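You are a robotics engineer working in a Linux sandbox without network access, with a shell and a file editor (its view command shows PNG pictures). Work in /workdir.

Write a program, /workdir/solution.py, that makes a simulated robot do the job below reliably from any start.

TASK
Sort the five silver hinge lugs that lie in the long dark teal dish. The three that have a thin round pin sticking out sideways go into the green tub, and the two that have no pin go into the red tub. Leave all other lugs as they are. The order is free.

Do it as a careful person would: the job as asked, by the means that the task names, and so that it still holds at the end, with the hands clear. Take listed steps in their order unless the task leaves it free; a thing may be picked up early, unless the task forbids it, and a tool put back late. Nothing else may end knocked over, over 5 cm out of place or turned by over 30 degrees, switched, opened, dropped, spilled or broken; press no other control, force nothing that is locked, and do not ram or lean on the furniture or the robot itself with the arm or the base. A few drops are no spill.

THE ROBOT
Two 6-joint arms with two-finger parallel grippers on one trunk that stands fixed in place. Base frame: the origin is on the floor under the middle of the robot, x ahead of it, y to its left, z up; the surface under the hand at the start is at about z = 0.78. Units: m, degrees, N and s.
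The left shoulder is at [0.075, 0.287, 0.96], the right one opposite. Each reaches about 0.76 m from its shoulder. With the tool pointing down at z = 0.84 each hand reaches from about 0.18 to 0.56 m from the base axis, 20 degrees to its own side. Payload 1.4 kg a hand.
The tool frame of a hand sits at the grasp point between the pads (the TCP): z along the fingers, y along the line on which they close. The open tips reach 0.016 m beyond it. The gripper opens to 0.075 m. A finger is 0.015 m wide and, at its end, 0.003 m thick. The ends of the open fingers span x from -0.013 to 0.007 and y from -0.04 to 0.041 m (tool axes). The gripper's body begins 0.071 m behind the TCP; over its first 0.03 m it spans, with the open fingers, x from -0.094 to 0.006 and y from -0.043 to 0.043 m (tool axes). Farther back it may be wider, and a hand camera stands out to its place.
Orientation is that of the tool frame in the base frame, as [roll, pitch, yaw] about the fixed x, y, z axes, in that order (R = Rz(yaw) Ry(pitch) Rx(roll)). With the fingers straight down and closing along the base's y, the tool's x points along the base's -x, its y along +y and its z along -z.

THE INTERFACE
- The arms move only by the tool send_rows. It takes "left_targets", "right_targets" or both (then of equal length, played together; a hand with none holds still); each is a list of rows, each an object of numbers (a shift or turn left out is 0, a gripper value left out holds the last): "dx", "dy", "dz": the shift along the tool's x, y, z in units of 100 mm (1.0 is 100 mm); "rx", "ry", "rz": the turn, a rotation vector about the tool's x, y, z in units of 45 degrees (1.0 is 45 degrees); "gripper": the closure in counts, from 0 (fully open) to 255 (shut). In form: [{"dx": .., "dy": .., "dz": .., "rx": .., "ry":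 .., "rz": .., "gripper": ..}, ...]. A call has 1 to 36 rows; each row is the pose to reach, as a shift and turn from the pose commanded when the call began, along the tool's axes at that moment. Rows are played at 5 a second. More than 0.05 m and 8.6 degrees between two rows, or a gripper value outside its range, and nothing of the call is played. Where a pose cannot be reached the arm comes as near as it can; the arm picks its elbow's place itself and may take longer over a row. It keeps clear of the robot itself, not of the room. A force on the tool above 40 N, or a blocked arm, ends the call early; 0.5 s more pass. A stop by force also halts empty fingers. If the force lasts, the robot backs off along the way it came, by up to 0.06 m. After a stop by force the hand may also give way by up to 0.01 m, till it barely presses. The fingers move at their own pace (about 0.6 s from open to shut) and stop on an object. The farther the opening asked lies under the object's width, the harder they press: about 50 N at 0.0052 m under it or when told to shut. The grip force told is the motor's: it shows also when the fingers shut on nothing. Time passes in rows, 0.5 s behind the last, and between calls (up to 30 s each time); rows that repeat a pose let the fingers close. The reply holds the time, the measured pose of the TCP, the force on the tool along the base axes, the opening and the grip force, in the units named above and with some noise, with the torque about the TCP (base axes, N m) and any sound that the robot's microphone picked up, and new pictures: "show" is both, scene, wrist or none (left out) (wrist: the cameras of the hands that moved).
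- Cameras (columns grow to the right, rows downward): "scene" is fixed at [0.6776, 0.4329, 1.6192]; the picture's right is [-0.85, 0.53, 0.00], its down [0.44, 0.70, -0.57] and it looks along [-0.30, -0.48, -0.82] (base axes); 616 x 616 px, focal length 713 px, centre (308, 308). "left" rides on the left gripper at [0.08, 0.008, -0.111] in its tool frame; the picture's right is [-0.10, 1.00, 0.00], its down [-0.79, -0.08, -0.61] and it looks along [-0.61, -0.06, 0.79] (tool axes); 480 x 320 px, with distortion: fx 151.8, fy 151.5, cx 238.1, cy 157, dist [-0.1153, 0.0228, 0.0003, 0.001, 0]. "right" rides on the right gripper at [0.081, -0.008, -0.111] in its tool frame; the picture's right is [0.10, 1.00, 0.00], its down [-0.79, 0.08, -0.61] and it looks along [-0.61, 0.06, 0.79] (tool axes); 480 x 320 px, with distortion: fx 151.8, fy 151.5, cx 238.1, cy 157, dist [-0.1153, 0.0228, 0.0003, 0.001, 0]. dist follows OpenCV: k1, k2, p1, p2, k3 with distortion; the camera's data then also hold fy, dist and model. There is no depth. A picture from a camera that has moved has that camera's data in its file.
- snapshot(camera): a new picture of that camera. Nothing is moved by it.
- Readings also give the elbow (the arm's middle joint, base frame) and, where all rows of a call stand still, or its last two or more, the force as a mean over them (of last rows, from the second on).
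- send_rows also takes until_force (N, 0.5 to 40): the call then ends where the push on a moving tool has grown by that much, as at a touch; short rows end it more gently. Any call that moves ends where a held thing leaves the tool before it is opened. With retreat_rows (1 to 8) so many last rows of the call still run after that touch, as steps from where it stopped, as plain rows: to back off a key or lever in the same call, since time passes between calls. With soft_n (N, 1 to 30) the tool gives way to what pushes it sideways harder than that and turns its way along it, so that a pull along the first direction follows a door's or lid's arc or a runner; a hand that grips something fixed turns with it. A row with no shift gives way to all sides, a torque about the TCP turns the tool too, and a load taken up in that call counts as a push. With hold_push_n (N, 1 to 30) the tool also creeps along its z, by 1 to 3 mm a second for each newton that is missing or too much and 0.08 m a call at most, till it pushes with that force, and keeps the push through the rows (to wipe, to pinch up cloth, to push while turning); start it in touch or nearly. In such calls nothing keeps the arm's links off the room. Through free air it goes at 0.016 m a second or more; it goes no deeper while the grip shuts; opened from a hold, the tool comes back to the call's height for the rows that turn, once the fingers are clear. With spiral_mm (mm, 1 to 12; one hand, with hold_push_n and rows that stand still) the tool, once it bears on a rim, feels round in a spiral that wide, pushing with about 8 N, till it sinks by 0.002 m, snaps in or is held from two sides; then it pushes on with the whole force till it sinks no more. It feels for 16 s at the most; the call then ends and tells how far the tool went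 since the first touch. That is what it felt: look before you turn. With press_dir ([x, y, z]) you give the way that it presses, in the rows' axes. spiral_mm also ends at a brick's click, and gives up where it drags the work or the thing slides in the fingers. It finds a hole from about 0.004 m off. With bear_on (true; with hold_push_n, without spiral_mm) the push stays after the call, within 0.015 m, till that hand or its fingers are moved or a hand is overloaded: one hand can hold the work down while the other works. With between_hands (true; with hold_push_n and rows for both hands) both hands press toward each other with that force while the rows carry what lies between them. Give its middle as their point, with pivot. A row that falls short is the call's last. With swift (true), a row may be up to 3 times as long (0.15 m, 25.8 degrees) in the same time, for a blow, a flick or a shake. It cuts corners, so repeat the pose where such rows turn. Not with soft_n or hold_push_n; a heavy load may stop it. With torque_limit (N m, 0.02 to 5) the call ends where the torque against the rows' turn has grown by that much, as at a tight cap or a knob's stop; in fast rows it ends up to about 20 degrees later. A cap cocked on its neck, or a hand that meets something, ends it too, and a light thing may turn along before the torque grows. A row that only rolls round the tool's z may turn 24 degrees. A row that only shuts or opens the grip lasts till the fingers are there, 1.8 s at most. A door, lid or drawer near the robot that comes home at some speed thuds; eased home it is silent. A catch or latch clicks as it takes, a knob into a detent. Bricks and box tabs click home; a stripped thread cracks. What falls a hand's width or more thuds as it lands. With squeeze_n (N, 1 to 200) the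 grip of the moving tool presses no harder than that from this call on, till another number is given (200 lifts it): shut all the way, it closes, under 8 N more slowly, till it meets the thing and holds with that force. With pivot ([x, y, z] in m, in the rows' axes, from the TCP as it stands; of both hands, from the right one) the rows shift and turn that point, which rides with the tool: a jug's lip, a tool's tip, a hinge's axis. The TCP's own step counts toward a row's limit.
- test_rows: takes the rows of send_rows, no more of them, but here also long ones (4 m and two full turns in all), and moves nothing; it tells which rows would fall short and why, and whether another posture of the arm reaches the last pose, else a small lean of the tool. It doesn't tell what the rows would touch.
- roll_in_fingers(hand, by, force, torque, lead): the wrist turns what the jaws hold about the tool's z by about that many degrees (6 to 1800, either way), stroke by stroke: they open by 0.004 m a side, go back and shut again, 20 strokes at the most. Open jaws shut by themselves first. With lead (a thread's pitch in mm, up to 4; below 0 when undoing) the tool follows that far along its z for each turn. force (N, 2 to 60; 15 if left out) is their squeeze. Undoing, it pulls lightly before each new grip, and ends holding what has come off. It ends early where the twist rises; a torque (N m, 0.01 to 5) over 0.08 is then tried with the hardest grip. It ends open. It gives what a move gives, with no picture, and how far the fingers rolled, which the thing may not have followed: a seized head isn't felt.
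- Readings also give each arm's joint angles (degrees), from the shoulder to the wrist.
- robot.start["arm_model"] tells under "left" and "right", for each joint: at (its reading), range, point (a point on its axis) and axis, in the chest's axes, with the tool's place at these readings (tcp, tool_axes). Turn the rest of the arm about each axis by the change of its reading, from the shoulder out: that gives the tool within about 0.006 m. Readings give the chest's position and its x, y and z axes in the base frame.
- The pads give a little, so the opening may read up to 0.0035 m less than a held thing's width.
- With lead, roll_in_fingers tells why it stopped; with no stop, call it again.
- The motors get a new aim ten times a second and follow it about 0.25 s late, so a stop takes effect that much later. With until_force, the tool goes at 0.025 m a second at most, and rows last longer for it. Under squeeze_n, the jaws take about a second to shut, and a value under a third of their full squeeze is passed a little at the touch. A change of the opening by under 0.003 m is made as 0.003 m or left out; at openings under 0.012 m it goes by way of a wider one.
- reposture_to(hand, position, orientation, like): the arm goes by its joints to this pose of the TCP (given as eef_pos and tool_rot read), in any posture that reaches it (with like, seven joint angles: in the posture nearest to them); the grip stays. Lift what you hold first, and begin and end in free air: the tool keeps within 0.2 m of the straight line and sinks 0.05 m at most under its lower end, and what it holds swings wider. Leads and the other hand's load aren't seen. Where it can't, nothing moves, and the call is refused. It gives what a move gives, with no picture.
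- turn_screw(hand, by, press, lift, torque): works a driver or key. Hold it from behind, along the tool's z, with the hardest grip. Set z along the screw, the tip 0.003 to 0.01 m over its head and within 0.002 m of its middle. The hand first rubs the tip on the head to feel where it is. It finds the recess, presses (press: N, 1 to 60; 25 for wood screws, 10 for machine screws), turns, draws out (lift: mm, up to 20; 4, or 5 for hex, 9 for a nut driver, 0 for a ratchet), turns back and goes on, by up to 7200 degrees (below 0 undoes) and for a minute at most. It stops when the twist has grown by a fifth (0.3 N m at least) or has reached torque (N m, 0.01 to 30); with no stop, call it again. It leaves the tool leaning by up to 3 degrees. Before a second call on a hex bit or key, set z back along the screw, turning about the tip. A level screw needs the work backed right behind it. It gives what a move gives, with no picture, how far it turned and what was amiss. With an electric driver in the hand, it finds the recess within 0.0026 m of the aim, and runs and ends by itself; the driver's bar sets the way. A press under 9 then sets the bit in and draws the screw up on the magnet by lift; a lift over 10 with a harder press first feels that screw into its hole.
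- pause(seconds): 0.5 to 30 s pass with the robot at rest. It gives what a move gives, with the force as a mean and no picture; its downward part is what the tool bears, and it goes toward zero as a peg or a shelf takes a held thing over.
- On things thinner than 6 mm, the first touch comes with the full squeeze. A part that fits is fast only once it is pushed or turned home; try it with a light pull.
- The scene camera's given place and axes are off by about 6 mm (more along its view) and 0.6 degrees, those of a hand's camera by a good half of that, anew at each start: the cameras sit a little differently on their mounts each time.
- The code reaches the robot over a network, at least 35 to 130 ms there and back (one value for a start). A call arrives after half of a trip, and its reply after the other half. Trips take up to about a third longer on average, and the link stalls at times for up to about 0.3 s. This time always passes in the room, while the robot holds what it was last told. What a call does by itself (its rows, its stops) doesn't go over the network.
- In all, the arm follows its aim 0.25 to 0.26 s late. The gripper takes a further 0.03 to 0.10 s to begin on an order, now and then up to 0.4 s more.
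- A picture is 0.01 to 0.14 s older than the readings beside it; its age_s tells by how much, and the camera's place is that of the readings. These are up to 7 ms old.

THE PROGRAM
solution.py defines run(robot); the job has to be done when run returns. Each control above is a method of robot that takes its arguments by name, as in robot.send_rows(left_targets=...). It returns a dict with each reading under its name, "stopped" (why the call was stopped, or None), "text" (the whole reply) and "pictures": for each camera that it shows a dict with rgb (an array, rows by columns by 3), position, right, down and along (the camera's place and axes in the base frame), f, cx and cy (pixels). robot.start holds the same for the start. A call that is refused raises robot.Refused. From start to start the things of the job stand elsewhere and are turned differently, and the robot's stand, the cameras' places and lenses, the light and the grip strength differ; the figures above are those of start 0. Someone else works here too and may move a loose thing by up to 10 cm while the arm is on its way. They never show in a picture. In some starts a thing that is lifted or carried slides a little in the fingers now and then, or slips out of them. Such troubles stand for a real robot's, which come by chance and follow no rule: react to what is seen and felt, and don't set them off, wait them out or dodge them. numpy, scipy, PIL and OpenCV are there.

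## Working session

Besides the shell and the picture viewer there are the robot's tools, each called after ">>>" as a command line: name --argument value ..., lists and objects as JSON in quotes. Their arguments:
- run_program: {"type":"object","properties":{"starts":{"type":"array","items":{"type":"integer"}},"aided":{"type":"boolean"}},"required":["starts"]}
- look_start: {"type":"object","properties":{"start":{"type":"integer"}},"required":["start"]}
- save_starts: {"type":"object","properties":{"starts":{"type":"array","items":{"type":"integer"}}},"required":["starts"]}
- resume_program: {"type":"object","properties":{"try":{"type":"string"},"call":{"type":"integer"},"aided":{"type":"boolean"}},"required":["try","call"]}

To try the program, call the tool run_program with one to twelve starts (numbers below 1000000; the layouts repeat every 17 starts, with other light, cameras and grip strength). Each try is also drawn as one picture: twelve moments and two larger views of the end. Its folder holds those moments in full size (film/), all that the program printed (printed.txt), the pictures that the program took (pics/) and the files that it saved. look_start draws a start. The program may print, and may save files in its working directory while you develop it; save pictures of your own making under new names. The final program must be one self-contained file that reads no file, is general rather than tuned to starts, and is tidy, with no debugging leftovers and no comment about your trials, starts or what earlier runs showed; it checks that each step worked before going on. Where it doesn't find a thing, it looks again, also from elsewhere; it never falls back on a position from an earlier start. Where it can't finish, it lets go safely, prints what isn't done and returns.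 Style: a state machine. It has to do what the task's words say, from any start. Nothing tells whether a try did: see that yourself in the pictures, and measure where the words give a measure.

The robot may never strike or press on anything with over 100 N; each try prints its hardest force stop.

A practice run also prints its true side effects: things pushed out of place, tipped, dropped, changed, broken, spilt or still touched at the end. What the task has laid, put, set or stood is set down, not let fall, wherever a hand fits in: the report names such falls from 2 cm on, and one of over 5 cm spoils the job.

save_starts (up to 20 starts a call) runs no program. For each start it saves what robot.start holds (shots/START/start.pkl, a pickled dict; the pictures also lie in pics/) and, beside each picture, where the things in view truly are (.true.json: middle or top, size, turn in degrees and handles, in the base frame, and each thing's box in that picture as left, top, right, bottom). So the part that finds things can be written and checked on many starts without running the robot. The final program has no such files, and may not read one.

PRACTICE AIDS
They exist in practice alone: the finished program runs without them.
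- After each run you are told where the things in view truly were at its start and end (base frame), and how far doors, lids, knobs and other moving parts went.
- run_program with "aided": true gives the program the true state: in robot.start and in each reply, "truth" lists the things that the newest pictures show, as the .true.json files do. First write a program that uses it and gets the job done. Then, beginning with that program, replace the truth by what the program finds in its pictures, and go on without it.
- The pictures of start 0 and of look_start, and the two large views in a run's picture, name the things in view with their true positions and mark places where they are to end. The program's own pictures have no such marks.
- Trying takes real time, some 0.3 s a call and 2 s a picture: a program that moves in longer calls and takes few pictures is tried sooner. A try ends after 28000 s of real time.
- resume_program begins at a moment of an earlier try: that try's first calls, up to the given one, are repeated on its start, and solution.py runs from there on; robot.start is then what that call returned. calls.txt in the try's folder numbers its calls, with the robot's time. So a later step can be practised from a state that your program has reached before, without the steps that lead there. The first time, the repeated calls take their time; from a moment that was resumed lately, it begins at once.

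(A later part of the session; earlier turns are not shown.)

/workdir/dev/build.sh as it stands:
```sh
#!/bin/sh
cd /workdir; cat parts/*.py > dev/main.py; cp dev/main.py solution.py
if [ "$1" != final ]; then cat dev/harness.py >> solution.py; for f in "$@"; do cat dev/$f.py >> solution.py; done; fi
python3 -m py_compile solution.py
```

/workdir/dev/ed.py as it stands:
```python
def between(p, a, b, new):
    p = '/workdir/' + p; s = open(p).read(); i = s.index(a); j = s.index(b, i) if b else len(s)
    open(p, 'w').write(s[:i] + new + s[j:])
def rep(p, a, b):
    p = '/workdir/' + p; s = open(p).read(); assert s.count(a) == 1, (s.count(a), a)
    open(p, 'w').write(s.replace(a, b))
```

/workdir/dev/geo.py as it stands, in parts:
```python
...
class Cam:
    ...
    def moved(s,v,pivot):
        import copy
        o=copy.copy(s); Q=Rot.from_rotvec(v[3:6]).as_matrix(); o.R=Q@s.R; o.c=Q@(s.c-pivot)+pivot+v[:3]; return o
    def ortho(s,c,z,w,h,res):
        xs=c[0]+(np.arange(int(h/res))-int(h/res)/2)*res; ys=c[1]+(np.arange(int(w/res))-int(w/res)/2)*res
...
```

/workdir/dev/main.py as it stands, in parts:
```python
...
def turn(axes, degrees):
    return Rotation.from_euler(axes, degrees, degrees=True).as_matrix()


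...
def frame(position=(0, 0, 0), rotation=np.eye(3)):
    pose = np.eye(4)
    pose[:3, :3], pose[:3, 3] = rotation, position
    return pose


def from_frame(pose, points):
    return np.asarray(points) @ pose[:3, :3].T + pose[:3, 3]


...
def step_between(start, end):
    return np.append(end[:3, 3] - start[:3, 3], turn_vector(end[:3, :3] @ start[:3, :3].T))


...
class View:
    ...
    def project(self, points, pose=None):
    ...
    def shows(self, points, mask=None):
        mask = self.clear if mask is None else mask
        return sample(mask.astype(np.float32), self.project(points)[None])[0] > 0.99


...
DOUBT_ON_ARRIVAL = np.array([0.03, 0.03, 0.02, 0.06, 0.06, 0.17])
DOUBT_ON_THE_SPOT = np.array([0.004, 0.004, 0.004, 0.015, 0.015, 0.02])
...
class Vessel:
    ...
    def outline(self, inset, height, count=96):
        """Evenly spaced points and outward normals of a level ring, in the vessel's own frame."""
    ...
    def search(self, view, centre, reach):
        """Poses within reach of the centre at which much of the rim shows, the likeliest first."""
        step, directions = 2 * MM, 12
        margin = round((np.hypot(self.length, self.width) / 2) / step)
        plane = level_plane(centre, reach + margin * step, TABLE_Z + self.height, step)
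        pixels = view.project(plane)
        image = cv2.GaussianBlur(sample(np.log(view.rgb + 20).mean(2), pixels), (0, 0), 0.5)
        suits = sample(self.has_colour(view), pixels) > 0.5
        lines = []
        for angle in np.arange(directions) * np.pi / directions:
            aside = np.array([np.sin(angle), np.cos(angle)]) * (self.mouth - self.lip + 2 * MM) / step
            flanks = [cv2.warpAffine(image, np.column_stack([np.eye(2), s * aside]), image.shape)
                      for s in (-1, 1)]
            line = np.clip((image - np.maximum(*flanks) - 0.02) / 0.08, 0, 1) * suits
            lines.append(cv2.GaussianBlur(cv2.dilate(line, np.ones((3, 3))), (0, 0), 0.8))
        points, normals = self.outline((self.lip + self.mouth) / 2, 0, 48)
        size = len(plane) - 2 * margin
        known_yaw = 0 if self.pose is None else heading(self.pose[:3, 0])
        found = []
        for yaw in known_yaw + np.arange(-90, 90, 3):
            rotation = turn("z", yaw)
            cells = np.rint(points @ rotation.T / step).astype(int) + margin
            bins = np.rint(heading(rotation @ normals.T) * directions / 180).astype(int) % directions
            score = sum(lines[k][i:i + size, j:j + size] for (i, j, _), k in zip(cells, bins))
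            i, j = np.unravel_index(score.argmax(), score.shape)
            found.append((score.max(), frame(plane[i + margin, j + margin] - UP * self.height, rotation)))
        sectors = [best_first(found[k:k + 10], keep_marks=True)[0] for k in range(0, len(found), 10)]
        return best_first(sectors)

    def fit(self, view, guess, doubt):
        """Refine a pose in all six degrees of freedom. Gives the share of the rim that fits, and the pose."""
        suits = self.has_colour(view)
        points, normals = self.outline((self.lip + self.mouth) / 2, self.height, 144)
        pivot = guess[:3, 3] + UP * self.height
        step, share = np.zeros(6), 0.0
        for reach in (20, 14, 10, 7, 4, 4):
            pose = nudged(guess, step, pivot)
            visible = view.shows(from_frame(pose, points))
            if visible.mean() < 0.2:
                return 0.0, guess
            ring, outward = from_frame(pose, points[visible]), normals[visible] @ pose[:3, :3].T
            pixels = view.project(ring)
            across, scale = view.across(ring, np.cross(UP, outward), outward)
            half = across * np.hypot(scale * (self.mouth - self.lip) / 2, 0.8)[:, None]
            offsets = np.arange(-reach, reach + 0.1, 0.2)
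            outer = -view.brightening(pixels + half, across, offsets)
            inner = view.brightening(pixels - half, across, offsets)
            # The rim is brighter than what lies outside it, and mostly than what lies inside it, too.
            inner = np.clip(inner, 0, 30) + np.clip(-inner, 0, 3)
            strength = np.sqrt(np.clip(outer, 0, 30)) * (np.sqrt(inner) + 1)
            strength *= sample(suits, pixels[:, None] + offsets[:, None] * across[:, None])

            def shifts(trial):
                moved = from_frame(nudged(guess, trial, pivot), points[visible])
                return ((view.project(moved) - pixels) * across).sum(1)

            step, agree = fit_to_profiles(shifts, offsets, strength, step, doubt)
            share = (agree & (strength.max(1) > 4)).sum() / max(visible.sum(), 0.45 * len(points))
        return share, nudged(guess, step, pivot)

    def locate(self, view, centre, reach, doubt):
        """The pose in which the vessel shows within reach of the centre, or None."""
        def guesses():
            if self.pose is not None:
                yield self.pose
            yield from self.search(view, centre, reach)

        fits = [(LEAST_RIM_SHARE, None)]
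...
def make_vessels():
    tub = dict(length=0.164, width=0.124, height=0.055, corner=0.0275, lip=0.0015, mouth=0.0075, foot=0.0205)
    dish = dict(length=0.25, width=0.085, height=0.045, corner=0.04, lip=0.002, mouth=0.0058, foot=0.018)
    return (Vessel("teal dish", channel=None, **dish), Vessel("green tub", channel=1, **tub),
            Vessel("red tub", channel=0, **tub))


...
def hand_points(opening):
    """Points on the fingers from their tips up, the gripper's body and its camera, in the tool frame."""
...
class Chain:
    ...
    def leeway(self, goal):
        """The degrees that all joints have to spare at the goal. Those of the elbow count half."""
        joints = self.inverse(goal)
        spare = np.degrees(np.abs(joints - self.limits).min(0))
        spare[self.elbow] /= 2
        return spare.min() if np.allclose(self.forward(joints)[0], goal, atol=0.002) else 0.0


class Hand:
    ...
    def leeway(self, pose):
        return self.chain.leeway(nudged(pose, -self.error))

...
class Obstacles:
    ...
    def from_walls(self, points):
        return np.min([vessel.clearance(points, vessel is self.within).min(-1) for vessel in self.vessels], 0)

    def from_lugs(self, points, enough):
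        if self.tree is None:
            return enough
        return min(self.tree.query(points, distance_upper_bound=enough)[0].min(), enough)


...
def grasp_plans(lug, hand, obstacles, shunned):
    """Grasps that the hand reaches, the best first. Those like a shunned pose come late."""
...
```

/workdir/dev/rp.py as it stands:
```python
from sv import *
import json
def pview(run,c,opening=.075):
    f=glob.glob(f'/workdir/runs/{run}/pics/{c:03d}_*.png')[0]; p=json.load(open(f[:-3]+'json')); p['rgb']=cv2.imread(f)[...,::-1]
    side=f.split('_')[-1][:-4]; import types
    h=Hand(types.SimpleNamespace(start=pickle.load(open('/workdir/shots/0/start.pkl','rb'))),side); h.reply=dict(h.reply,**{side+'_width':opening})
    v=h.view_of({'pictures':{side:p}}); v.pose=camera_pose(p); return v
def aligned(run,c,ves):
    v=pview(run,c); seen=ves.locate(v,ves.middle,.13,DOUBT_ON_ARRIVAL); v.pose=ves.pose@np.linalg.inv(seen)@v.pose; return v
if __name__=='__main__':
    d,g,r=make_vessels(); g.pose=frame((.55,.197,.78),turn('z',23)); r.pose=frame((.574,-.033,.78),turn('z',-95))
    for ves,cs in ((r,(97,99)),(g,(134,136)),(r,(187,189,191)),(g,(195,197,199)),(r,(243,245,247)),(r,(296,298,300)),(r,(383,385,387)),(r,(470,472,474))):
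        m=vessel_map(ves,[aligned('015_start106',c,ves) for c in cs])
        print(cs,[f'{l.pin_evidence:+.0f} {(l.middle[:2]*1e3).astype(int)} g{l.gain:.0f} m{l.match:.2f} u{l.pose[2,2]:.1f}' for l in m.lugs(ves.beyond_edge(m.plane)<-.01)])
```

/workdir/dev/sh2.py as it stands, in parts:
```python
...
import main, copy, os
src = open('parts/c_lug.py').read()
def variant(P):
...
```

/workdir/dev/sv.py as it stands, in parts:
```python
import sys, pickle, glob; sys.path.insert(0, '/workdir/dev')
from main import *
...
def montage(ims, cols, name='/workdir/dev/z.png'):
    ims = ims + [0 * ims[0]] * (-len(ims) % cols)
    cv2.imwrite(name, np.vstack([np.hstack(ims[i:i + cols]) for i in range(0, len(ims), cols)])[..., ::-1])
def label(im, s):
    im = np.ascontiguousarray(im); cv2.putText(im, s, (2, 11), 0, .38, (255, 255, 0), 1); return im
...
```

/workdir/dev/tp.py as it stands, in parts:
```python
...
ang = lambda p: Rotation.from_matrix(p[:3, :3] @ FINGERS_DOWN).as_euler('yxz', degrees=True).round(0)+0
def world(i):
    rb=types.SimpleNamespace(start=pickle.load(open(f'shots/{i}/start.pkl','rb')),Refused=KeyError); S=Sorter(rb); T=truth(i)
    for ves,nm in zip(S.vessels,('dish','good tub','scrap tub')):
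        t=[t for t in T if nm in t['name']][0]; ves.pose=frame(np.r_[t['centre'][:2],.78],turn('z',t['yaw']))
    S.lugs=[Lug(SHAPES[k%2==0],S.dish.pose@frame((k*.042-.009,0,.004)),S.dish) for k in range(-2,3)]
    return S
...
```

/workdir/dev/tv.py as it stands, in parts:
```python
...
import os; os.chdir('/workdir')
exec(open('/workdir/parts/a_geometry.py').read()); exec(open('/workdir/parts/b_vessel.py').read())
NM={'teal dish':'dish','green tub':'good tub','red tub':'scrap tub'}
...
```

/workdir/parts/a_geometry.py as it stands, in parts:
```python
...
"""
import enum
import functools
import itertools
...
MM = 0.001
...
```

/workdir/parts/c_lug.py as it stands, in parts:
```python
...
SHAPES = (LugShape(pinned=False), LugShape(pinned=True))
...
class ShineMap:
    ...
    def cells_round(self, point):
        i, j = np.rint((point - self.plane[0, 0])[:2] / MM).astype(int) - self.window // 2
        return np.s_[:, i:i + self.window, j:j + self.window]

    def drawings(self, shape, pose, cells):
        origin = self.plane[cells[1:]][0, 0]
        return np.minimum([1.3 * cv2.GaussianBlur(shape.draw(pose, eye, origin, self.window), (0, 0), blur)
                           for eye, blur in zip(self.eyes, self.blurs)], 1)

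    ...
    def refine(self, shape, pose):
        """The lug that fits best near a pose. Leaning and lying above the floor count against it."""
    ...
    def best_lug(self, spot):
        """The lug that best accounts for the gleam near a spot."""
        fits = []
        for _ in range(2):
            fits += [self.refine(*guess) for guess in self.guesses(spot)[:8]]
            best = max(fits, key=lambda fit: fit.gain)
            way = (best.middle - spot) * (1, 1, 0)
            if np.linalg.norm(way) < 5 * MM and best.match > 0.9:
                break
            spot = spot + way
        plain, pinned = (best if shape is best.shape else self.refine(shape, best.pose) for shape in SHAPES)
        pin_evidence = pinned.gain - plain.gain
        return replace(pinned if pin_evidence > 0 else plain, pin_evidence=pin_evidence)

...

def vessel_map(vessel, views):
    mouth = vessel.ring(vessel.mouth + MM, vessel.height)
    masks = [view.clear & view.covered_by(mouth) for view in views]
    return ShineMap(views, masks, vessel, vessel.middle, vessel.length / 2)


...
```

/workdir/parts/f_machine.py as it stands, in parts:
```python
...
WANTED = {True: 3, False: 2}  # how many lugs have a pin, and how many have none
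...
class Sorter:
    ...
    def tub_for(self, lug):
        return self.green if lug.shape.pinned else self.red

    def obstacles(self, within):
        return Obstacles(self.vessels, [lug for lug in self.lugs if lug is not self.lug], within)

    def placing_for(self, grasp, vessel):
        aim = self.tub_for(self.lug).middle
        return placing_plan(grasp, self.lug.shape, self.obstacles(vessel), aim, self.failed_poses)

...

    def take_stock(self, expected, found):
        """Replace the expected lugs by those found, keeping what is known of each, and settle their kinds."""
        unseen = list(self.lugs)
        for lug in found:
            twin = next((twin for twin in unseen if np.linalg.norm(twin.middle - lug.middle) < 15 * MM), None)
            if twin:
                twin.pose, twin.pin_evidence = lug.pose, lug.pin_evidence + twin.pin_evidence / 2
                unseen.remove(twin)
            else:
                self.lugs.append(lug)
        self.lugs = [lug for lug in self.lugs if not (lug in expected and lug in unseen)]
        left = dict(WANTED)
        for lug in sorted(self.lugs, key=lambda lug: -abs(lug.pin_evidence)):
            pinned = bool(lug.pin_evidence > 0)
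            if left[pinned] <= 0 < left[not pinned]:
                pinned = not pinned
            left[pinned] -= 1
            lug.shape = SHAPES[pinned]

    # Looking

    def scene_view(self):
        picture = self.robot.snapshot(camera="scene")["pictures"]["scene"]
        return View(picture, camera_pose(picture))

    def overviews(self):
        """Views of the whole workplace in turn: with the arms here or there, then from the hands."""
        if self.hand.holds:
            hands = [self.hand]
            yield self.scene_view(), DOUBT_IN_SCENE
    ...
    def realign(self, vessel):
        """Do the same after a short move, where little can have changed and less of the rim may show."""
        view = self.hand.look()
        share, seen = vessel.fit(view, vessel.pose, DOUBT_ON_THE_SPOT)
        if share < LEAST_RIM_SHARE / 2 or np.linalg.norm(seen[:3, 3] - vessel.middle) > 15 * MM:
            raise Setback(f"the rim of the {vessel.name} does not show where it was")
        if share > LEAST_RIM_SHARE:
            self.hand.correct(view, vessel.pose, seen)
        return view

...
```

```bash
cd /workdir && cat > /tmp/e7.py <<'EOF'
import sys; sys.path.insert(0,'dev')
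from ed import *
between('parts/c_lug.py','        plain, pinned = (best if','def vessel_map','''        return best

    def without(self, lugs):
        """A copy of the map in which the places of the lugs are blank."""
        rest = copy.copy(self)
        rest.seen = self.seen.copy()
        for lug in lugs:
            cells = self.cells_round(lug.middle)
            covered = self.drawings(lug.shape, lug.pose, cells) > 0.2
            rest.seen[cells] *= ~ndimage.maximum_filter(covered, (1, 5, 5))
        rest.shine = self.shine * rest.seen
        return rest

    def judged(self, lug, neighbours):
        """The lug with its pin weighed up. The neighbours' bodies are left out, lest one pass for a pin."""
        own = self.without(replace(other, shape=SHAPES[False]) for other in neighbours if other is not lug)
        plain, pinned = (own.refine(shape, lug.pose) for shape in SHAPES)
        pin_evidence = pinned.gain - plain.gain
        return replace(pinned if pin_evidence > 0 else plain, pin_evidence=pin_evidence)

    def lugs(self, region):
        """Account for the gleams in a region of the map one by one, the strongest first."""
        found = []
        for _ in range(12):
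            rest = self.without(found)
            shine = rest.shine.sum(0) / np.maximum(rest.seen.sum(0), 1)
            strength = cv2.GaussianBlur(shine, (0, 0), 7) * region
            if strength.max() < 0.08:
                break
            spot = self.plane[np.unravel_index(strength.argmax(), strength.shape)]
            region = region & (np.linalg.norm(self.plane - spot, axis=2) > 10 * MM)
            lug = rest.best_lug(spot)
            around = rest.without([lug]).shine[self.cells_round(lug.middle)]
            # On the table, a gleam among many others belongs to some other thing.
            alone = self.vessel or (around ** 2).mean(0).sum() < lug.gain / 2
            if lug.gain > 25 and lug.match > 0.75 and alone:
                found.append(lug)
        return [self.judged(lug, found) for lug in found]


''')
rep('parts/a_geometry.py','import enum\n','import copy\nimport enum\n')
between('parts/f_machine.py','    def take_stock','    # Looking','''    def take_stock(self, expected, found):
        """Replace the expected lugs by those found, keeping what is known of each."""
        def distance(pair):
            return np.linalg.norm(pair[0].middle - pair[1].middle)

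        for lug in found:
            if lug.vessel is not self.dish:
                lug.pin_evidence /= 4  # pins show well only against the dark dish
        unseen, new = list(self.lugs), list(found)
        for known, lug in sorted(itertools.product(self.lugs, found), key=distance):
            if known in unseen and lug in new and distance((known, lug)) < 15 * MM:
                known.pose, known.vessel = lug.pose, lug.vessel
                known.pin_evidence += lug.pin_evidence
                unseen.remove(known)
                new.remove(lug)
        self.lugs = [lug for lug in self.lugs if not (lug in expected and lug in unseen)] + new
        self.settle_kinds()

    def settle_kinds(self):
        """Give each lug its kind, the surest first. The least sure get what is left of the known numbers."""
        left = dict(WANTED)
        for lug in sorted(self.lugs, key=lambda lug: -abs(lug.pin_evidence)):
            pinned = bool(lug.pin_evidence > 0)
            if left[pinned] <= 0 < left[not pinned]:
                pinned = not pinned
            left[pinned] -= 1
            lug.shape = SHAPES[pinned]

''')
EOF
python3 /tmp/e7.py; dev/build.sh final; export OMP_NUM_THREADS=1 OPENBLAS_NUM_THREADS=1; python3 dev/rp.py; cat dev/td.py
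```

```text
(97, 99) ['-16 [565 -53] g219 m0.96 u1.0']
(134, 136) ['+8 [522 191] g269 m0.98 u1.0', '+2 [549 187] g255 m0.97 u1.0']
(187, 189, 191) ['-1 [578 -62] g255 m0.96 u1.0', '-14 [565 -53] g228 m0.95 u1.0']
(195, 197, 199) ['+3 [550 187] g261 m0.96 u1.0', '+12 [523 191] g278 m0.97 u1.0']
(243, 245, 247) ['+0 [577 -62] g238 m0.95 u1.0', '-13 [565 -53] g186 m0.95 u1.0', '+5 [579 -13] g227 m0.95 u1.0']
(296, 298, 300) ['-0 [578 -62] g252 m0.96 u1.0', '-15 [565 -53] g221 m0.95 u1.0', '+9 [579 -13] g257 m0.95 u1.0']
(383, 385, 387) ['+8 [579 -12] g214 m0.94 u1.0', '-0 [577 -62] g250 m0.96 u1.0', '+9 [557 -28] g224 m0.96 u1.0', '-13 [565 -53] g215 m0.95 u1.0']
(470, 472, 474) ['+0 [577 -62] g244 m0.96 u1.0', '+8 [579 -13] g251 m0.95 u1.0', '-13 [564 -53] g227 m0.95 u1.0']
from sv import *
import time
from multiprocessing import Pool
def desc(l):
    p = l.pose if l.vessel is None else np.linalg.inv(l.vessel.pose) @ l.pose
    return f"{'P' if l.shape.pinned else 'n'}{l.pin_evidence:+.0f} {(p[:3,3]*1e3).round(1)} {heading(p[:3,0]):.0f} " + (f"up{l.pose[2,:3].round(1)} " if l.pose[2, 2] < .97 else '') + f"g{l.gain:.0f} m{l.match:.2f}"
def one(r):
    out = []; E = []
    for d in surveys(r[5:]):
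        if len(d['views']) < 2 or not d['truth'] or d['ves'] is None: continue
        T = true_lugs(d); ves = d['ves']; M = vessel_map(ves, views(d)); F = M.lugs(ves.beyond_edge(M.plane) < -ves.foot / 2)
        for l in T:
            n = [f for f in F if np.linalg.norm(f.middle - l.middle) < .02]; far = np.linalg.norm((l.middle - d['middle'])[:2])
            if not n: out.append(f"{r} {d['call']} {ves.name} MISSED {desc(l)} far {far:.3f}"); continue
            f = n[0]; F.remove(f); e = np.r_[into_frame(l.pose, from_frame(f.pose, f.shape.block_middle)) - f.shape.block_middle, turn_vector(l.pose[:3, :3].T @ f.pose[:3, :3])] * np.repeat([1e3, 57.3], 3)
            if far > .1: continue
            if f.shape is not l.shape or np.abs(e[:3]).max() > 2.5 or np.abs(e[3:]).max() > 10: out.append(f"{r} {d['call']} {ves.name} OFF {desc(f)} true {desc(l)} tilt {l.tilt} {e.round(1)} far {far:.3f}")
            else: E.append(np.r_[e, f.gain, f.match, abs(f.pin_evidence)])
        out += [f"{r} {d['call']} {ves.name} GHOST {desc(f)}" for f in F]
    return out, E
if __name__ == '__main__':
    res = Pool(2).map(one, sorted(sum((glob.glob('runs/' + a) for a in sys.argv[1:]), [])))
    for o, _ in res: print(*o, sep='\n')
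    E = np.array(sum((e for _, e in res), [])); print(len(E)); print(np.percentile(E, [0, 5, 50, 95, 100], axis=0).round(2))
```

```bash
cd /workdir && export OMP_NUM_THREADS=1 OPENBLAS_NUM_THREADS=1; timeout 560 python3 dev/td.py '014_start3*' | grep -v '^$' | cut -c10-190 | tail -22
```

```text
start30 129 teal dish GHOST n-0 [90.9 -9.  16.3] -174 up[-0.2 -0.7 -0.7] g28 m0.83
start35 134 teal dish GHOST n-0 [-91.1  10.   16.5] 11 up[-0.3 -0.7 -0.7] g28 m0.87
start36 203 green tub OFF P+13 [ 3.5 -0.8 19.6] 43 up[-0.4  0.6 -0.7] g80 m0.74 true P+0 [11.8 11.7  4. ] -101 g0 m0.00 tilt 24 [ 17.5  -3.7   6.4  31.2 134.7  41. ] far 0.012
start36 203 green tub OFF P+7 [1.5 8.4 9.3] -34 up[1.  0.  0.1] g50 m0.76 true P+0 [-8.3 11.   3. ] -82 g0 m0.00 tilt 28 [  2.5   4.    1.1  56.9 -72.4  57.9] far 0.010
start36 207 green tub OFF P+3 [ 3.2  0.2 20.5] 43 up[-0.4  0.6 -0.7] g124 m0.83 true P+0 [11.8 11.7  4. ] -101 g0 m0.00 tilt 24 [ 16.4  -4.1   7.3  32.4 135.9  42.8] far 0.012
start36 207 green tub OFF P+4 [-8.8  9.4 10. ] -75 up[-0.  -1.  -0.1] g56 m0.79 true P+0 [-8.3 11.   3. ] -82 g0 m0.00 tilt 28 [  0.8   4.7   1.2 -93.6  -3.7   7.1] far 0.010

 -1.69  -1.79  -6.14  -8.01  -5.05 102.75   0.91   4.6 ]
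 -0.77  -0.54  -2.74  -4.46  -3.64 149.82   0.94   8.08]
  0.65   0.24   0.05  -1.88  -1.2  244.5    0.97  12.85]
  1.5    1.09   2.84   1.14   1.21 280.48   0.98  21.15]
  2.03   2.06   3.86   2.74   1.8  294.01   0.99  27.59]]
```

```bash
cd /workdir && cat > /tmp/q.py <<'EOF'
import sys; sys.path.insert(0,'/workdir/dev')
from rp import *
d,g,r=make_vessels(); r.pose=frame((.574,-.033,.78),turn('z',-95)); ims=[]
for prev,c in ((161,165),(161,170),(173,176),(219,222)):
    p=pview('015_start106',prev,.009); seen=r.locate(p,r.middle,.13,DOUBT_ON_ARRIVAL); v=pview('015_start106',c,.009)
    out=[r.fit(v,seen,D) for D in (DOUBT_ON_THE_SPOT,DOUBT_ON_ARRIVAL)]
    print(c,round(r.fit(p,seen,DOUBT_ON_THE_SPOT)[0],2),[(round(s,2),(step_between(seen,q)*np.repeat([1e3,57.3],3)).round(1)) for s,q in out], 'visible',v.shows(from_frame(seen,r.outline(.0045,.055)[0])).mean().round(2))
    im=np.ascontiguousarray(cv2.resize(v.rgb.astype(np.uint8),None,fx=1.4,fy=1.4,interpolation=cv2.INTER_CUBIC))
    for pose,col in ((seen,(255,255,0)),(out[0][1],(0,0,255))):
        for q in (v.project(from_frame(pose,r.outline(.0045,.055)[0]))+.5)*1.4: cv2.circle(im,tuple(int(x) for x in q),1,col,-1)
    ims.append(label(im[:330,60:620],str(c)))
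montage(ims,2)
EOF
export OMP_NUM_THREADS=1 OPENBLAS_NUM_THREADS=1; python3 /tmp/q.py | sed 's/np.float64//g; s/array//g'
```

```text
165 0.97 [((0.94), ([-10.1,  -1.8, -14.5,  -1.6,   2.9,  -0.4])), ((0.94), ([-10.2,  -1.8, -14.4,  -1.6,   3. ,  -0.4]))] visible 0.73
170 0.97 [((0.36), ([ -5.4,  -3.2, -14.4,   0.8,   0.8,  -1.2])), ((0.33), ([-22.3,  -6.8,   1.6,  -0.3,  -3.5,  -1. ]))] visible 0.84
176 0.93 [((0.93), ([ 4.7,  4. ,  2.1, -0. , -0.3, -0.1])), ((0.92), ([ 4.7,  4. ,  2. , -0. , -0.3, -0.1]))] visible 0.78
222 0.95 [((0.87), ([ 5.4, -6.6, 16.5, -1.1, -1.5,  0.1])), ((0.89), ([ 5.8, -6.6, 16.6, -1.1, -1.7,  0.1]))] visible 0.73
```

View /workdir/dev/z.png

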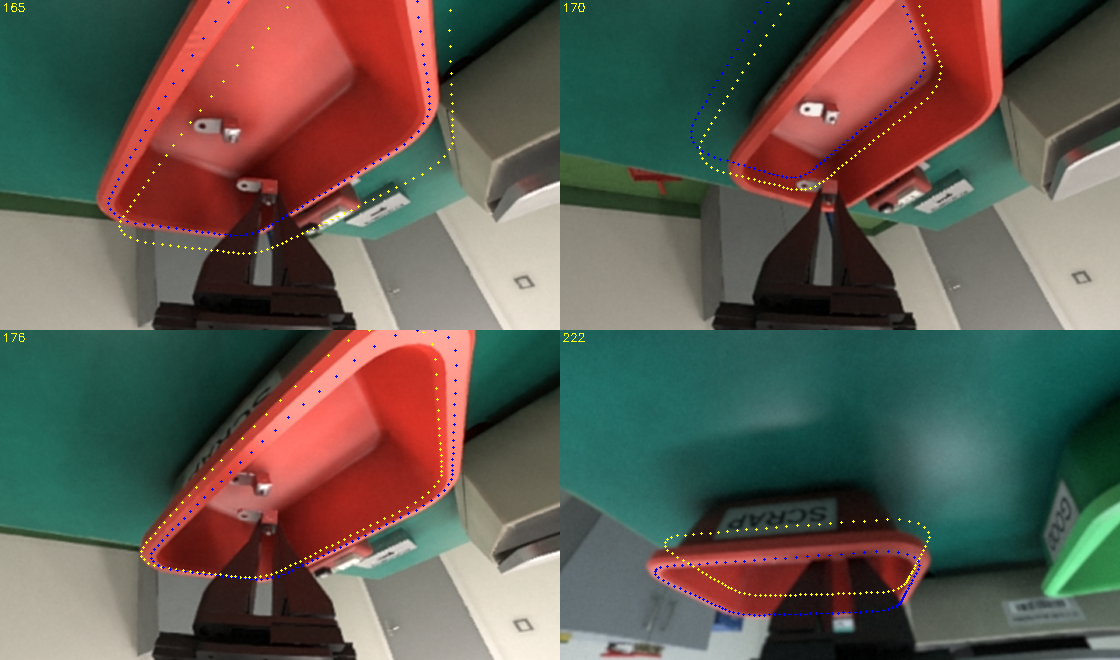

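```bash
cd /workdir && python3 - <<'EOF'
import sys; sys.path.insert(0,'dev')
from ed import *
rep('parts/f_machine.py','vessel.middle) > 15 * MM:','vessel.middle) > 28 * MM:')
EOF
grep -E '^\[carry|seen green|miss|align' runs/014_start36/printed.txt | tail -18 | head -8 | cut -c1-170; grep 'seen green' runs/014_start36/printed.txt | sed -n 2p | cut -c1-170
cat > dev/tpl.py <<'EOF'
import sys; sys.path.insert(0,'dev')
from tp import *
for i in map(int,sys.argv[1:]):
    S=world(i); out=[]
    for l in S.lugs:
        S.lug=l; h=S.hands[not l.shape.pinned]; tub=S.tub_for(l); g=next(grasp_plans(l,h,S.obstacles(S.dish),[])); p=S.placing_for(g,tub); ob=S.obstacles(tub); l.pose=p.pose@p.held; l.vessel=tub
        out.append('%s w%2.0f a%2.0f l%2.0f t%2.0f y%4.0f'%(tub.name[0],ob.from_walls(from_frame(p.pose,hand_points(p.opening)))*1e3,ob.from_lugs(l.points,.03)*1e3,h.leeway(p.pose),np.degrees(np.arccos(min(1,l.pose[2,2]))),ang(p.pose)[2]))
    print('%2d'%i,' | '.join(out),flush=True)
EOF
dev/build.sh final; export OMP_NUM_THREADS=1 OPENBLAS_NUM_THREADS=1; (python3 dev/tpl.py 0 2 4 5 9 > /tmp/a & python3 dev/tpl.py 1 7 12 13 14 > /tmp/b; wait); cat /tmp/a /tmp/b
```

```text
   align r 0.92 [ 1.9  0.2 -0.9 -0.1  1.  -0.2] off 0
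   align l 0.98 [-0.1 -1.4 -5.5  0.7 -1.5  0.1] off 2
   align l 0.98 [ 0.7 -1.7 -1.3  0.4 -0.2  0.2] off 2
   miss [-0.   0.3  1.9] calls 7
   align l 0.98 [-0.3 -0.7  4.7 -0.4  1.3 -0.2] off 3
[carry 185-189 cpu=1.3] width 0.009 [-0.014   0.0117  0.0253] [-24.   0.  -2.] clear 11.0 elbow 52
   align l 0.99 [ 1.2 -0.1 -1.1 -0.  -0.2  0. ] off 1
   miss [-4.7  1.  -7.2] calls 3
   seen green tub P+16 [ 8.9 10.5  3.9] -96 g248 m0.96 ; P+17 [-26.2   0.3   4.2] -98 g241 m0.96
 0 g w12 a30 l22 t 0 y  -2 | r w12 a30 l17 t 0 y   0 | g w12 a16 l29 t 0 y   0 | r w12 a14 l15 t 0 y  77 | g w10 a 5 l16 t 0 y -15
 2 g w11 a30 l17 t 0 y  -2 | r w 7 a30 l16 t 8 y   4 | g w 5 a12 l20 t 0 y   0 | r w 7 a20 l12 t 8 y   4 | g w12 a 6 l 8 t 0 y -17
 4 g w12 a30 l28 t 0 y  -2 | r w12 a30 l12 t 0 y   7 | g w12 a13 l21 t 0 y  28 | r w 8 a11 l 6 t 0 y   0 | g w13 a16 l20 t16 y   0
 5 g w12 a30 l16 t 0 y  -2 | r w16 a30 l13 t 8 y  20 | g w12 a14 l25 t 0 y   0 | r w 9 a12 l 6 t 0 y  20 | g w 9 a10 l11 t 0 y   0
 9 g w12 a30 l16 t 0 y  -2 | r w 9 a30 l 8 t 8 y  26 | g w12 a14 l12 t 0 y   0 | r w 4 a 2 l10 t16 y -54 | g w 5 a15 l10 t 0 y -14
 1 g w12 a30 l21 t 0 y  -2 | r w12 a30 l23 t 0 y   0 | g w12 a15 l28 t 0 y   0 | r w12 a13 l15 t 0 y -43 | g w10 a 8 l18 t 0 y   0
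 7 g w12 a30 l36 t 0 y  -2 | r w12 a30 l22 t 0 y   0 | g w12 a14 l31 t 0 y -34 | r w12 a10 l20 t 0 y  29 | g w12 a18 l32 t 8 y  25
12 g w11 a30 l24 t 0 y  -2 | r w12 a30 l22 t 0 y   0 | g w12 a15 l31 t 0 y   0 | r w12 a11 l17 t 0 y   0 | g w 8 a11 l16 t 0 y -40
13 g w12 a30 l11 t 0 y -25 | r w12 a30 l18 t 0 y   0 | g w 4 a14 l11 t16 y-104 | r w12 a25 l27 t 0 y   0 | g w 5 a 2 l 8 t 8 y -65
14 g w11 a30 l21 t 0 y  -2 | r w12 a30 l26 t 0 y   0 | g w12 a16 l22 t 0 y -60 | r w12 a14 l20 t 0 y   0 | g w10 a 9 l19 t 0 y  20
```

```bash
cd /workdir && ls && ls parts dev runs | head -150 && wc -l parts/*.py solution.py && cat dev/build.sh
```

```text
__pycache__
dev
parts
pics
runs
shots
solution.py
start0
dev:
R.npy
aid.py
base.py
build.sh
drop.py
ds.pkl
ds.py
ed.py
env.py
ev.sh
fake.py
final_v1.py
fing.py
fr.py
geo.py
harness.py
he.py
lg.py
lk.py
lugfit.py
m0.png
m1.png
m2.png
main.py
mont.py
o.txt
old1.py
ov.py
parts_v11
patches.pkl
pm.py
reach.py
resume.py
rp.py
sh1.py
sh2.py
sh3.py
sh4.py
sh5.py
shape.py
show.py
smoke.py
sv.py
t.py
tc.py
tc2.py
td.py
tf.py
tm.py
tp.py
tpl.py
tr.py
tr2.py
tsc.py
tv.py
z.png
z2.png
zm.py

parts:
a_geometry.py
b_vessel.py
c_lug.py
d_hand.py
e_plan.py
f_machine.py

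runs:
002_start0
003_start0
005_start0
006_start1
006_start2
006_start3
006_start4
006_start5
006_start6
007_start1
008_start3
008_start4
008_start5
008_start7
008_start8
008_start9
009_start10
009_start11
009_start12
009_start13
010_start14
010_start15
010_start16
010_start17
010_start18
010_start19
010_start20
010_start21
010_start22
010_start23
010_start24
010_start25
011_start26
011_start27
011_start28
011_start35
012_start35
013_start29
013_start30
013_start31
013_start32
013_start33
013_start34
013_start35
013_start36
013_start39
013_start43
014_start30
014_start32
014_start35
014_start36
014_start39
014_start43
015_start100
015_start101
015_start102
015_start103
015_start104
015_start105
015_start106
015_start107
015_start108
015_start109
015_start110
015_start111
   199 parts/a_geometry.py
   155 parts/b_vessel.py
   255 parts/c_lug.py
   279 parts/d_hand.py
   191 parts/e_plan.py
   382 parts/f_machine.py
  1461 solution.py
  2922 total
#!/bin/sh
cd /workdir; cat parts/*.py > dev/main.py; cp dev/main.py solution.py
if [ "$1" != final ]; then cat dev/harness.py >> solution.py; for f in "$@"; do cat dev/$f.py >> solution.py; done; fi
python3 -m py_compile solution.py
```

```bash
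cd /workdir && cat parts/e_plan.py
```

```text
# ---------------------------------------------------------------------------------------- planning

RELEASE_GAP = 4 * MM
LEAST_LEEWAY, AMPLE_LEEWAY = 6, 16  # in degrees from the joints' limits


@dataclass
class Plan:
    hand: Hand
    pose: np.ndarray  # of the tool, down at the lug
    opening: float
    held: np.ndarray  # the pose of the lug in the tool frame
    tilt: float  # of the tool, with the lug lying as it did


def tool_turn(yaw, tilt, lean=0.0):
    """The fingers point down, tilted away from the camera and leaning along their closing line."""
    return turn("yxz", (-tilt, lean, yaw)) @ FINGERS_DOWN


class Obstacles:
    """What is in the way while the hand works in one of the vessels or, with None, on the table."""

    def __init__(self, vessels, lugs, within):
        self.vessels, self.within = vessels, within
        self.tree = cKDTree(np.vstack([lug.points for lug in lugs])) if lugs else None

    def from_walls(self, points):
        return np.min([vessel.clearance(points, vessel is self.within).min(-1) for vessel in self.vessels], 0)

    def from_lugs(self, points, enough):
        if self.tree is None:
            return enough
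        return min(self.tree.query(points, distance_upper_bound=enough)[0].min(), enough)


def alike(pose, other):
    step = step_between(pose, other)
    return np.linalg.norm(step[:3]) < 15 * MM and np.linalg.norm(step[3:]) < np.radians(20)


def within_reach(rated):
    """The plans of (mark, plan) pairs that their hand reaches, the best first. Stretching costs marks."""
    waiting = []
    for mark, plan in best_first(rated, keep_marks=True)[:2500]:
        while waiting and waiting[0][0] >= mark:
            yield waiting.pop(0)[1]
        hand = plan.hand
        leeway = hand.leeway(plan.pose)
        if leeway >= LEAST_LEEWAY and hand.leeway(hand.above(plan.pose, TRAVEL_Z)) >= LEAST_LEEWAY:
            mark -= max(AMPLE_LEEWAY - leeway, 0) / 2
            waiting = best_first(waiting + [(mark, plan)], keep_marks=True)
    yield from best_first(waiting)


def pinch(points):
    """Where closing fingers meet points given in the tool frame, and a mark for that hold."""
    x, y, z = points.T
    back = np.interp(-z, -FINGER[:, 0], FINGER[:, 1])
    depth = np.minimum.reduce([FINGER[0, 0] - z, FINGER_FRONT - x, 0.67 * (x - back)])
    between = depth > 0
    if between.sum() < 20:
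        return 0.0, 0.0, -np.inf
    low, high = y[between].min(), y[between].max()
    sides = between & (y < low + 0.7 * MM), between & (y > high - 0.7 * MM)
    bite = min(depth[side].max() for side in sides)
    flat = sum(min(side.sum() / 25, 1) for side in sides)
    skew = cKDTree(points[sides[0], ::2]).query(points[sides[1], ::2])[0].min() / max(high - low, MM)
    return low, high, min(bite / MM, 4) + 2 * flat - 4 * skew


def pinches(lug, hand):
    """Ways to pinch the lug as (mark, yaw, tilt, the fingertips' place, width), the best first."""
    points, block = lug.points, from_frame(lug.pose, lug.shape.block_middle)
    bottom = max(lug.vessel.floor if lug.vessel else TABLE_Z, points[:, 2].min(), block[2] - 8 * MM)
    squarest = heading(lug.pose[:3, np.abs(lug.pose[2, :2]).argmin()])
    shifts = np.arange(-20, 11, 2)
    found = []
    for yaw, tilt, lift in itertools.product(squarest + np.arange(0, 360, 15), range(3, 32, 7), (1.5, 3.5)):
        rotation, ahead = tool_turn(yaw, tilt), turn("z", yaw)[:, 0]
        rough = frame(block - rotation @ FINGER_CORNER, rotation)
        if abs(wrapped(yaw - hand.bearing(block))) > 115 or hand.leeway(rough) < LEAST_LEEWAY / 2:
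            continue
        corners = np.append(block[:2], bottom + lift * MM) + np.outer(shifts + tilt / 8 - 6, ahead) * MM
        holds = np.array([pinch((points - corner) @ rotation + FINGER_CORNER) for corner in corners])
        awkward = abs(tilt - 20) / 20 + (wrapped(yaw) / 60) ** 2
        for k in range(1, len(corners) - 1):
            near = holds[k - 1:k + 2]
            low, high = near[:, 0].min(), near[:, 1].max()
            mark = near[:, 2].min() - awkward - abs(shifts[k]) / 8 - (high - low) / (8 * MM)
            if np.isfinite(mark):
                found.append((mark, yaw, tilt, corners[k] + rotation[:, 1] * (low + high) / 2, high - low))
    return sorted(found, key=lambda way: -way[0])


def risk(*gaps):
    """The marks that it costs to pass things this closely."""
    return sum(12 * np.exp(-gap / (2.5 * MM)) for gap in gaps)


def grasp_plans(lug, hand, obstacles, shunned):
    """Grasps that the hand reaches, the best first. Those like a shunned pose come late."""
    rated = []
    for mark, yaw, tilt, corner, width in pinches(lug, hand)[:600]:
        level = tool_turn(yaw, tilt)
        upright = frame(corner - level @ FINGER_CORNER, level)
        held = np.linalg.inv(upright) @ lug.pose
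        mark -= 4 * sum(alike(upright, pose) for pose in shunned)
        # Leaning fingers keep off a wall, but they tip the lug as they shut, and may squeeze it out.
        for lean in (0, -5, 5, -10, 10):
            rotation = tool_turn(yaw, tilt, lean)
            for gaps in np.array([(5.5, 5.5), (3.5, 6.5), (6.5, 3.5), (2.5, 2.5)]) * MM:
                opening = width + gaps.sum()
                place = corner + level[:, 1] * (gaps[1] - gaps[0]) / 2 + UP * abs(rotation[2, 1]) * width / 2
                pose = frame(place - rotation @ FINGER_CORNER, rotation)
                points = from_frame(pose, hand_points(round(opening, 3)))
                apart = obstacles.from_lugs(points[:TIP_POINTS], 8 * MM) - MM
                room = min(obstacles.from_walls(points), apart)
                if room > -3 * MM:
                    rating = mark - risk(room, *gaps) - (lean / 6) ** 2
                    rated.append((rating, Plan(hand, pose, opening, held, tilt)))
    return within_reach(rated)


def placings(grasp, shape, obstacles, aim, height):
    """Rated poses in which the tool holds the lug that high over a vessel's floor, near the aim."""
    vessel = obstacles.within
    corners, middle = from_frame(grasp.held, shape.corners[::3]), from_frame(grasp.held, shape.middle)
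    outline = hand_points(round(grasp.opening, 3))
    spots = from_frame(vessel.pose, grid(np.arange(-90, 91, 12), np.arange(-18, 19, 12), [0]) * MM)
    spots = spots[vessel.beyond_edge(spots) < -vessel.foot - 15 * MM]
    bearing = grasp.hand.bearing(vessel.middle)
    kept = wrapped(heading(-grasp.pose[:3, 0]) - bearing)
    for twist, tip in itertools.product([kept, *range(-80, 81, 20)], range(-16, 41, 8)):
        rotation = turn("zyz", (-bearing, -tip, bearing)) @ tool_turn(bearing + twist, grasp.tilt)
        lowest = (np.vstack([corners, outline[:TIP_POINTS]]) @ rotation[2]).min() - height
        if (outline @ rotation[2]).min() < lowest - MM:
            continue
        awkward = abs(tip) / 4 + (abs(twist - kept) + abs(twist)) / 50
        for spot in spots:
            pose = at_height(frame(spot - rotation @ middle, rotation), vessel.floor - lowest)
            held, fingers = from_frame(pose, corners), from_frame(pose, outline)
            walls = min(obstacles.from_walls(fingers), obstacles.from_walls(held) + 3 * MM, 11 * MM)
            apart = obstacles.from_lugs(np.vstack([held, fingers[:TIP_POINTS]]), 11 * MM)
            if min(walls, apart) > 2 * MM:
                mark = (walls + apart - np.linalg.norm(spot - aim) / 30) / MM
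                yield mark - risk(walls, apart) - awkward, pose


def placing_plan(grasp, shape, obstacles, aim, shunned):
    """How to set the held lug down in a vessel or, if its floor is out of reach, to let go just over it."""
    for height in (0, 12 * MM, 28 * MM):
        rated = [(mark - 8 * sum(alike(pose, other) for other in shunned), replace(grasp, pose=pose))
                 for mark, pose in placings(grasp, shape, obstacles, aim, height)]
        for plan in within_reach(rated):
            return plan
    return None


def spots_round(point, radius):
    return point + grid(*[np.linspace(-radius, radius, 3)] * 2, [0])


def viewing_poses(hand, spots, vessel, obstacles):
    """Poses, well apart and the best first, from which the camera sees the spots and the vessel's rim."""
    view, target = hand.first_view, spots.mean(0)
    well_within = ndimage.binary_erosion(view.clear, iterations=5)
    well_within[:22] = False
    bearing, rim = hand.bearing(target), vessel.ring(vessel.lip, vessel.height)[::3]
    offsets = grid(np.arange(-0.22, 0.01, 0.02), np.arange(-0.08, 0.09, 0.04), (0.19, 0.22, 0.25))
    rated = []
    for eye in target + offsets @ turn("z", bearing).T:
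        rays = eye - spots
        sight_lines = spots[:, None] + rays[:, None] * np.linspace(0.02, 0.3, 30)[:, None]
        unhidden = obstacles.from_walls(sight_lines) > 0
        detail = unhidden * unit(rays)[:, 2] ** 2 / np.linalg.norm(rays, axis=1)
        for yaw, tilt in itertools.product((0, bearing / 2, bearing), (0, 10, 20, 30, 40)):
            rotation = tool_turn(yaw, tilt)
            pose = frame(eye - rotation @ hand.mount[:3, 3], rotation)
            tips = from_frame(pose, FINGER_CORNER)
            if tips[2] > TABLE_Z + (0.089 if vessel.beyond_edge(tips) < 20 * MM else 0.12):
                view.pose = pose @ hand.mount
                mark = (detail * view.shows(spots, well_within)).mean() * view.shows(rim, well_within).mean()
                rated.append((mark, (eye, pose)))
    eyes = []
    for eye, pose in best_first(rated):
        if (not eyes or level_distance(eye, eyes) > 0.06) and hand.leeway(pose) >= LEAST_LEEWAY:
            eyes.append(eye)
            yield pose
```

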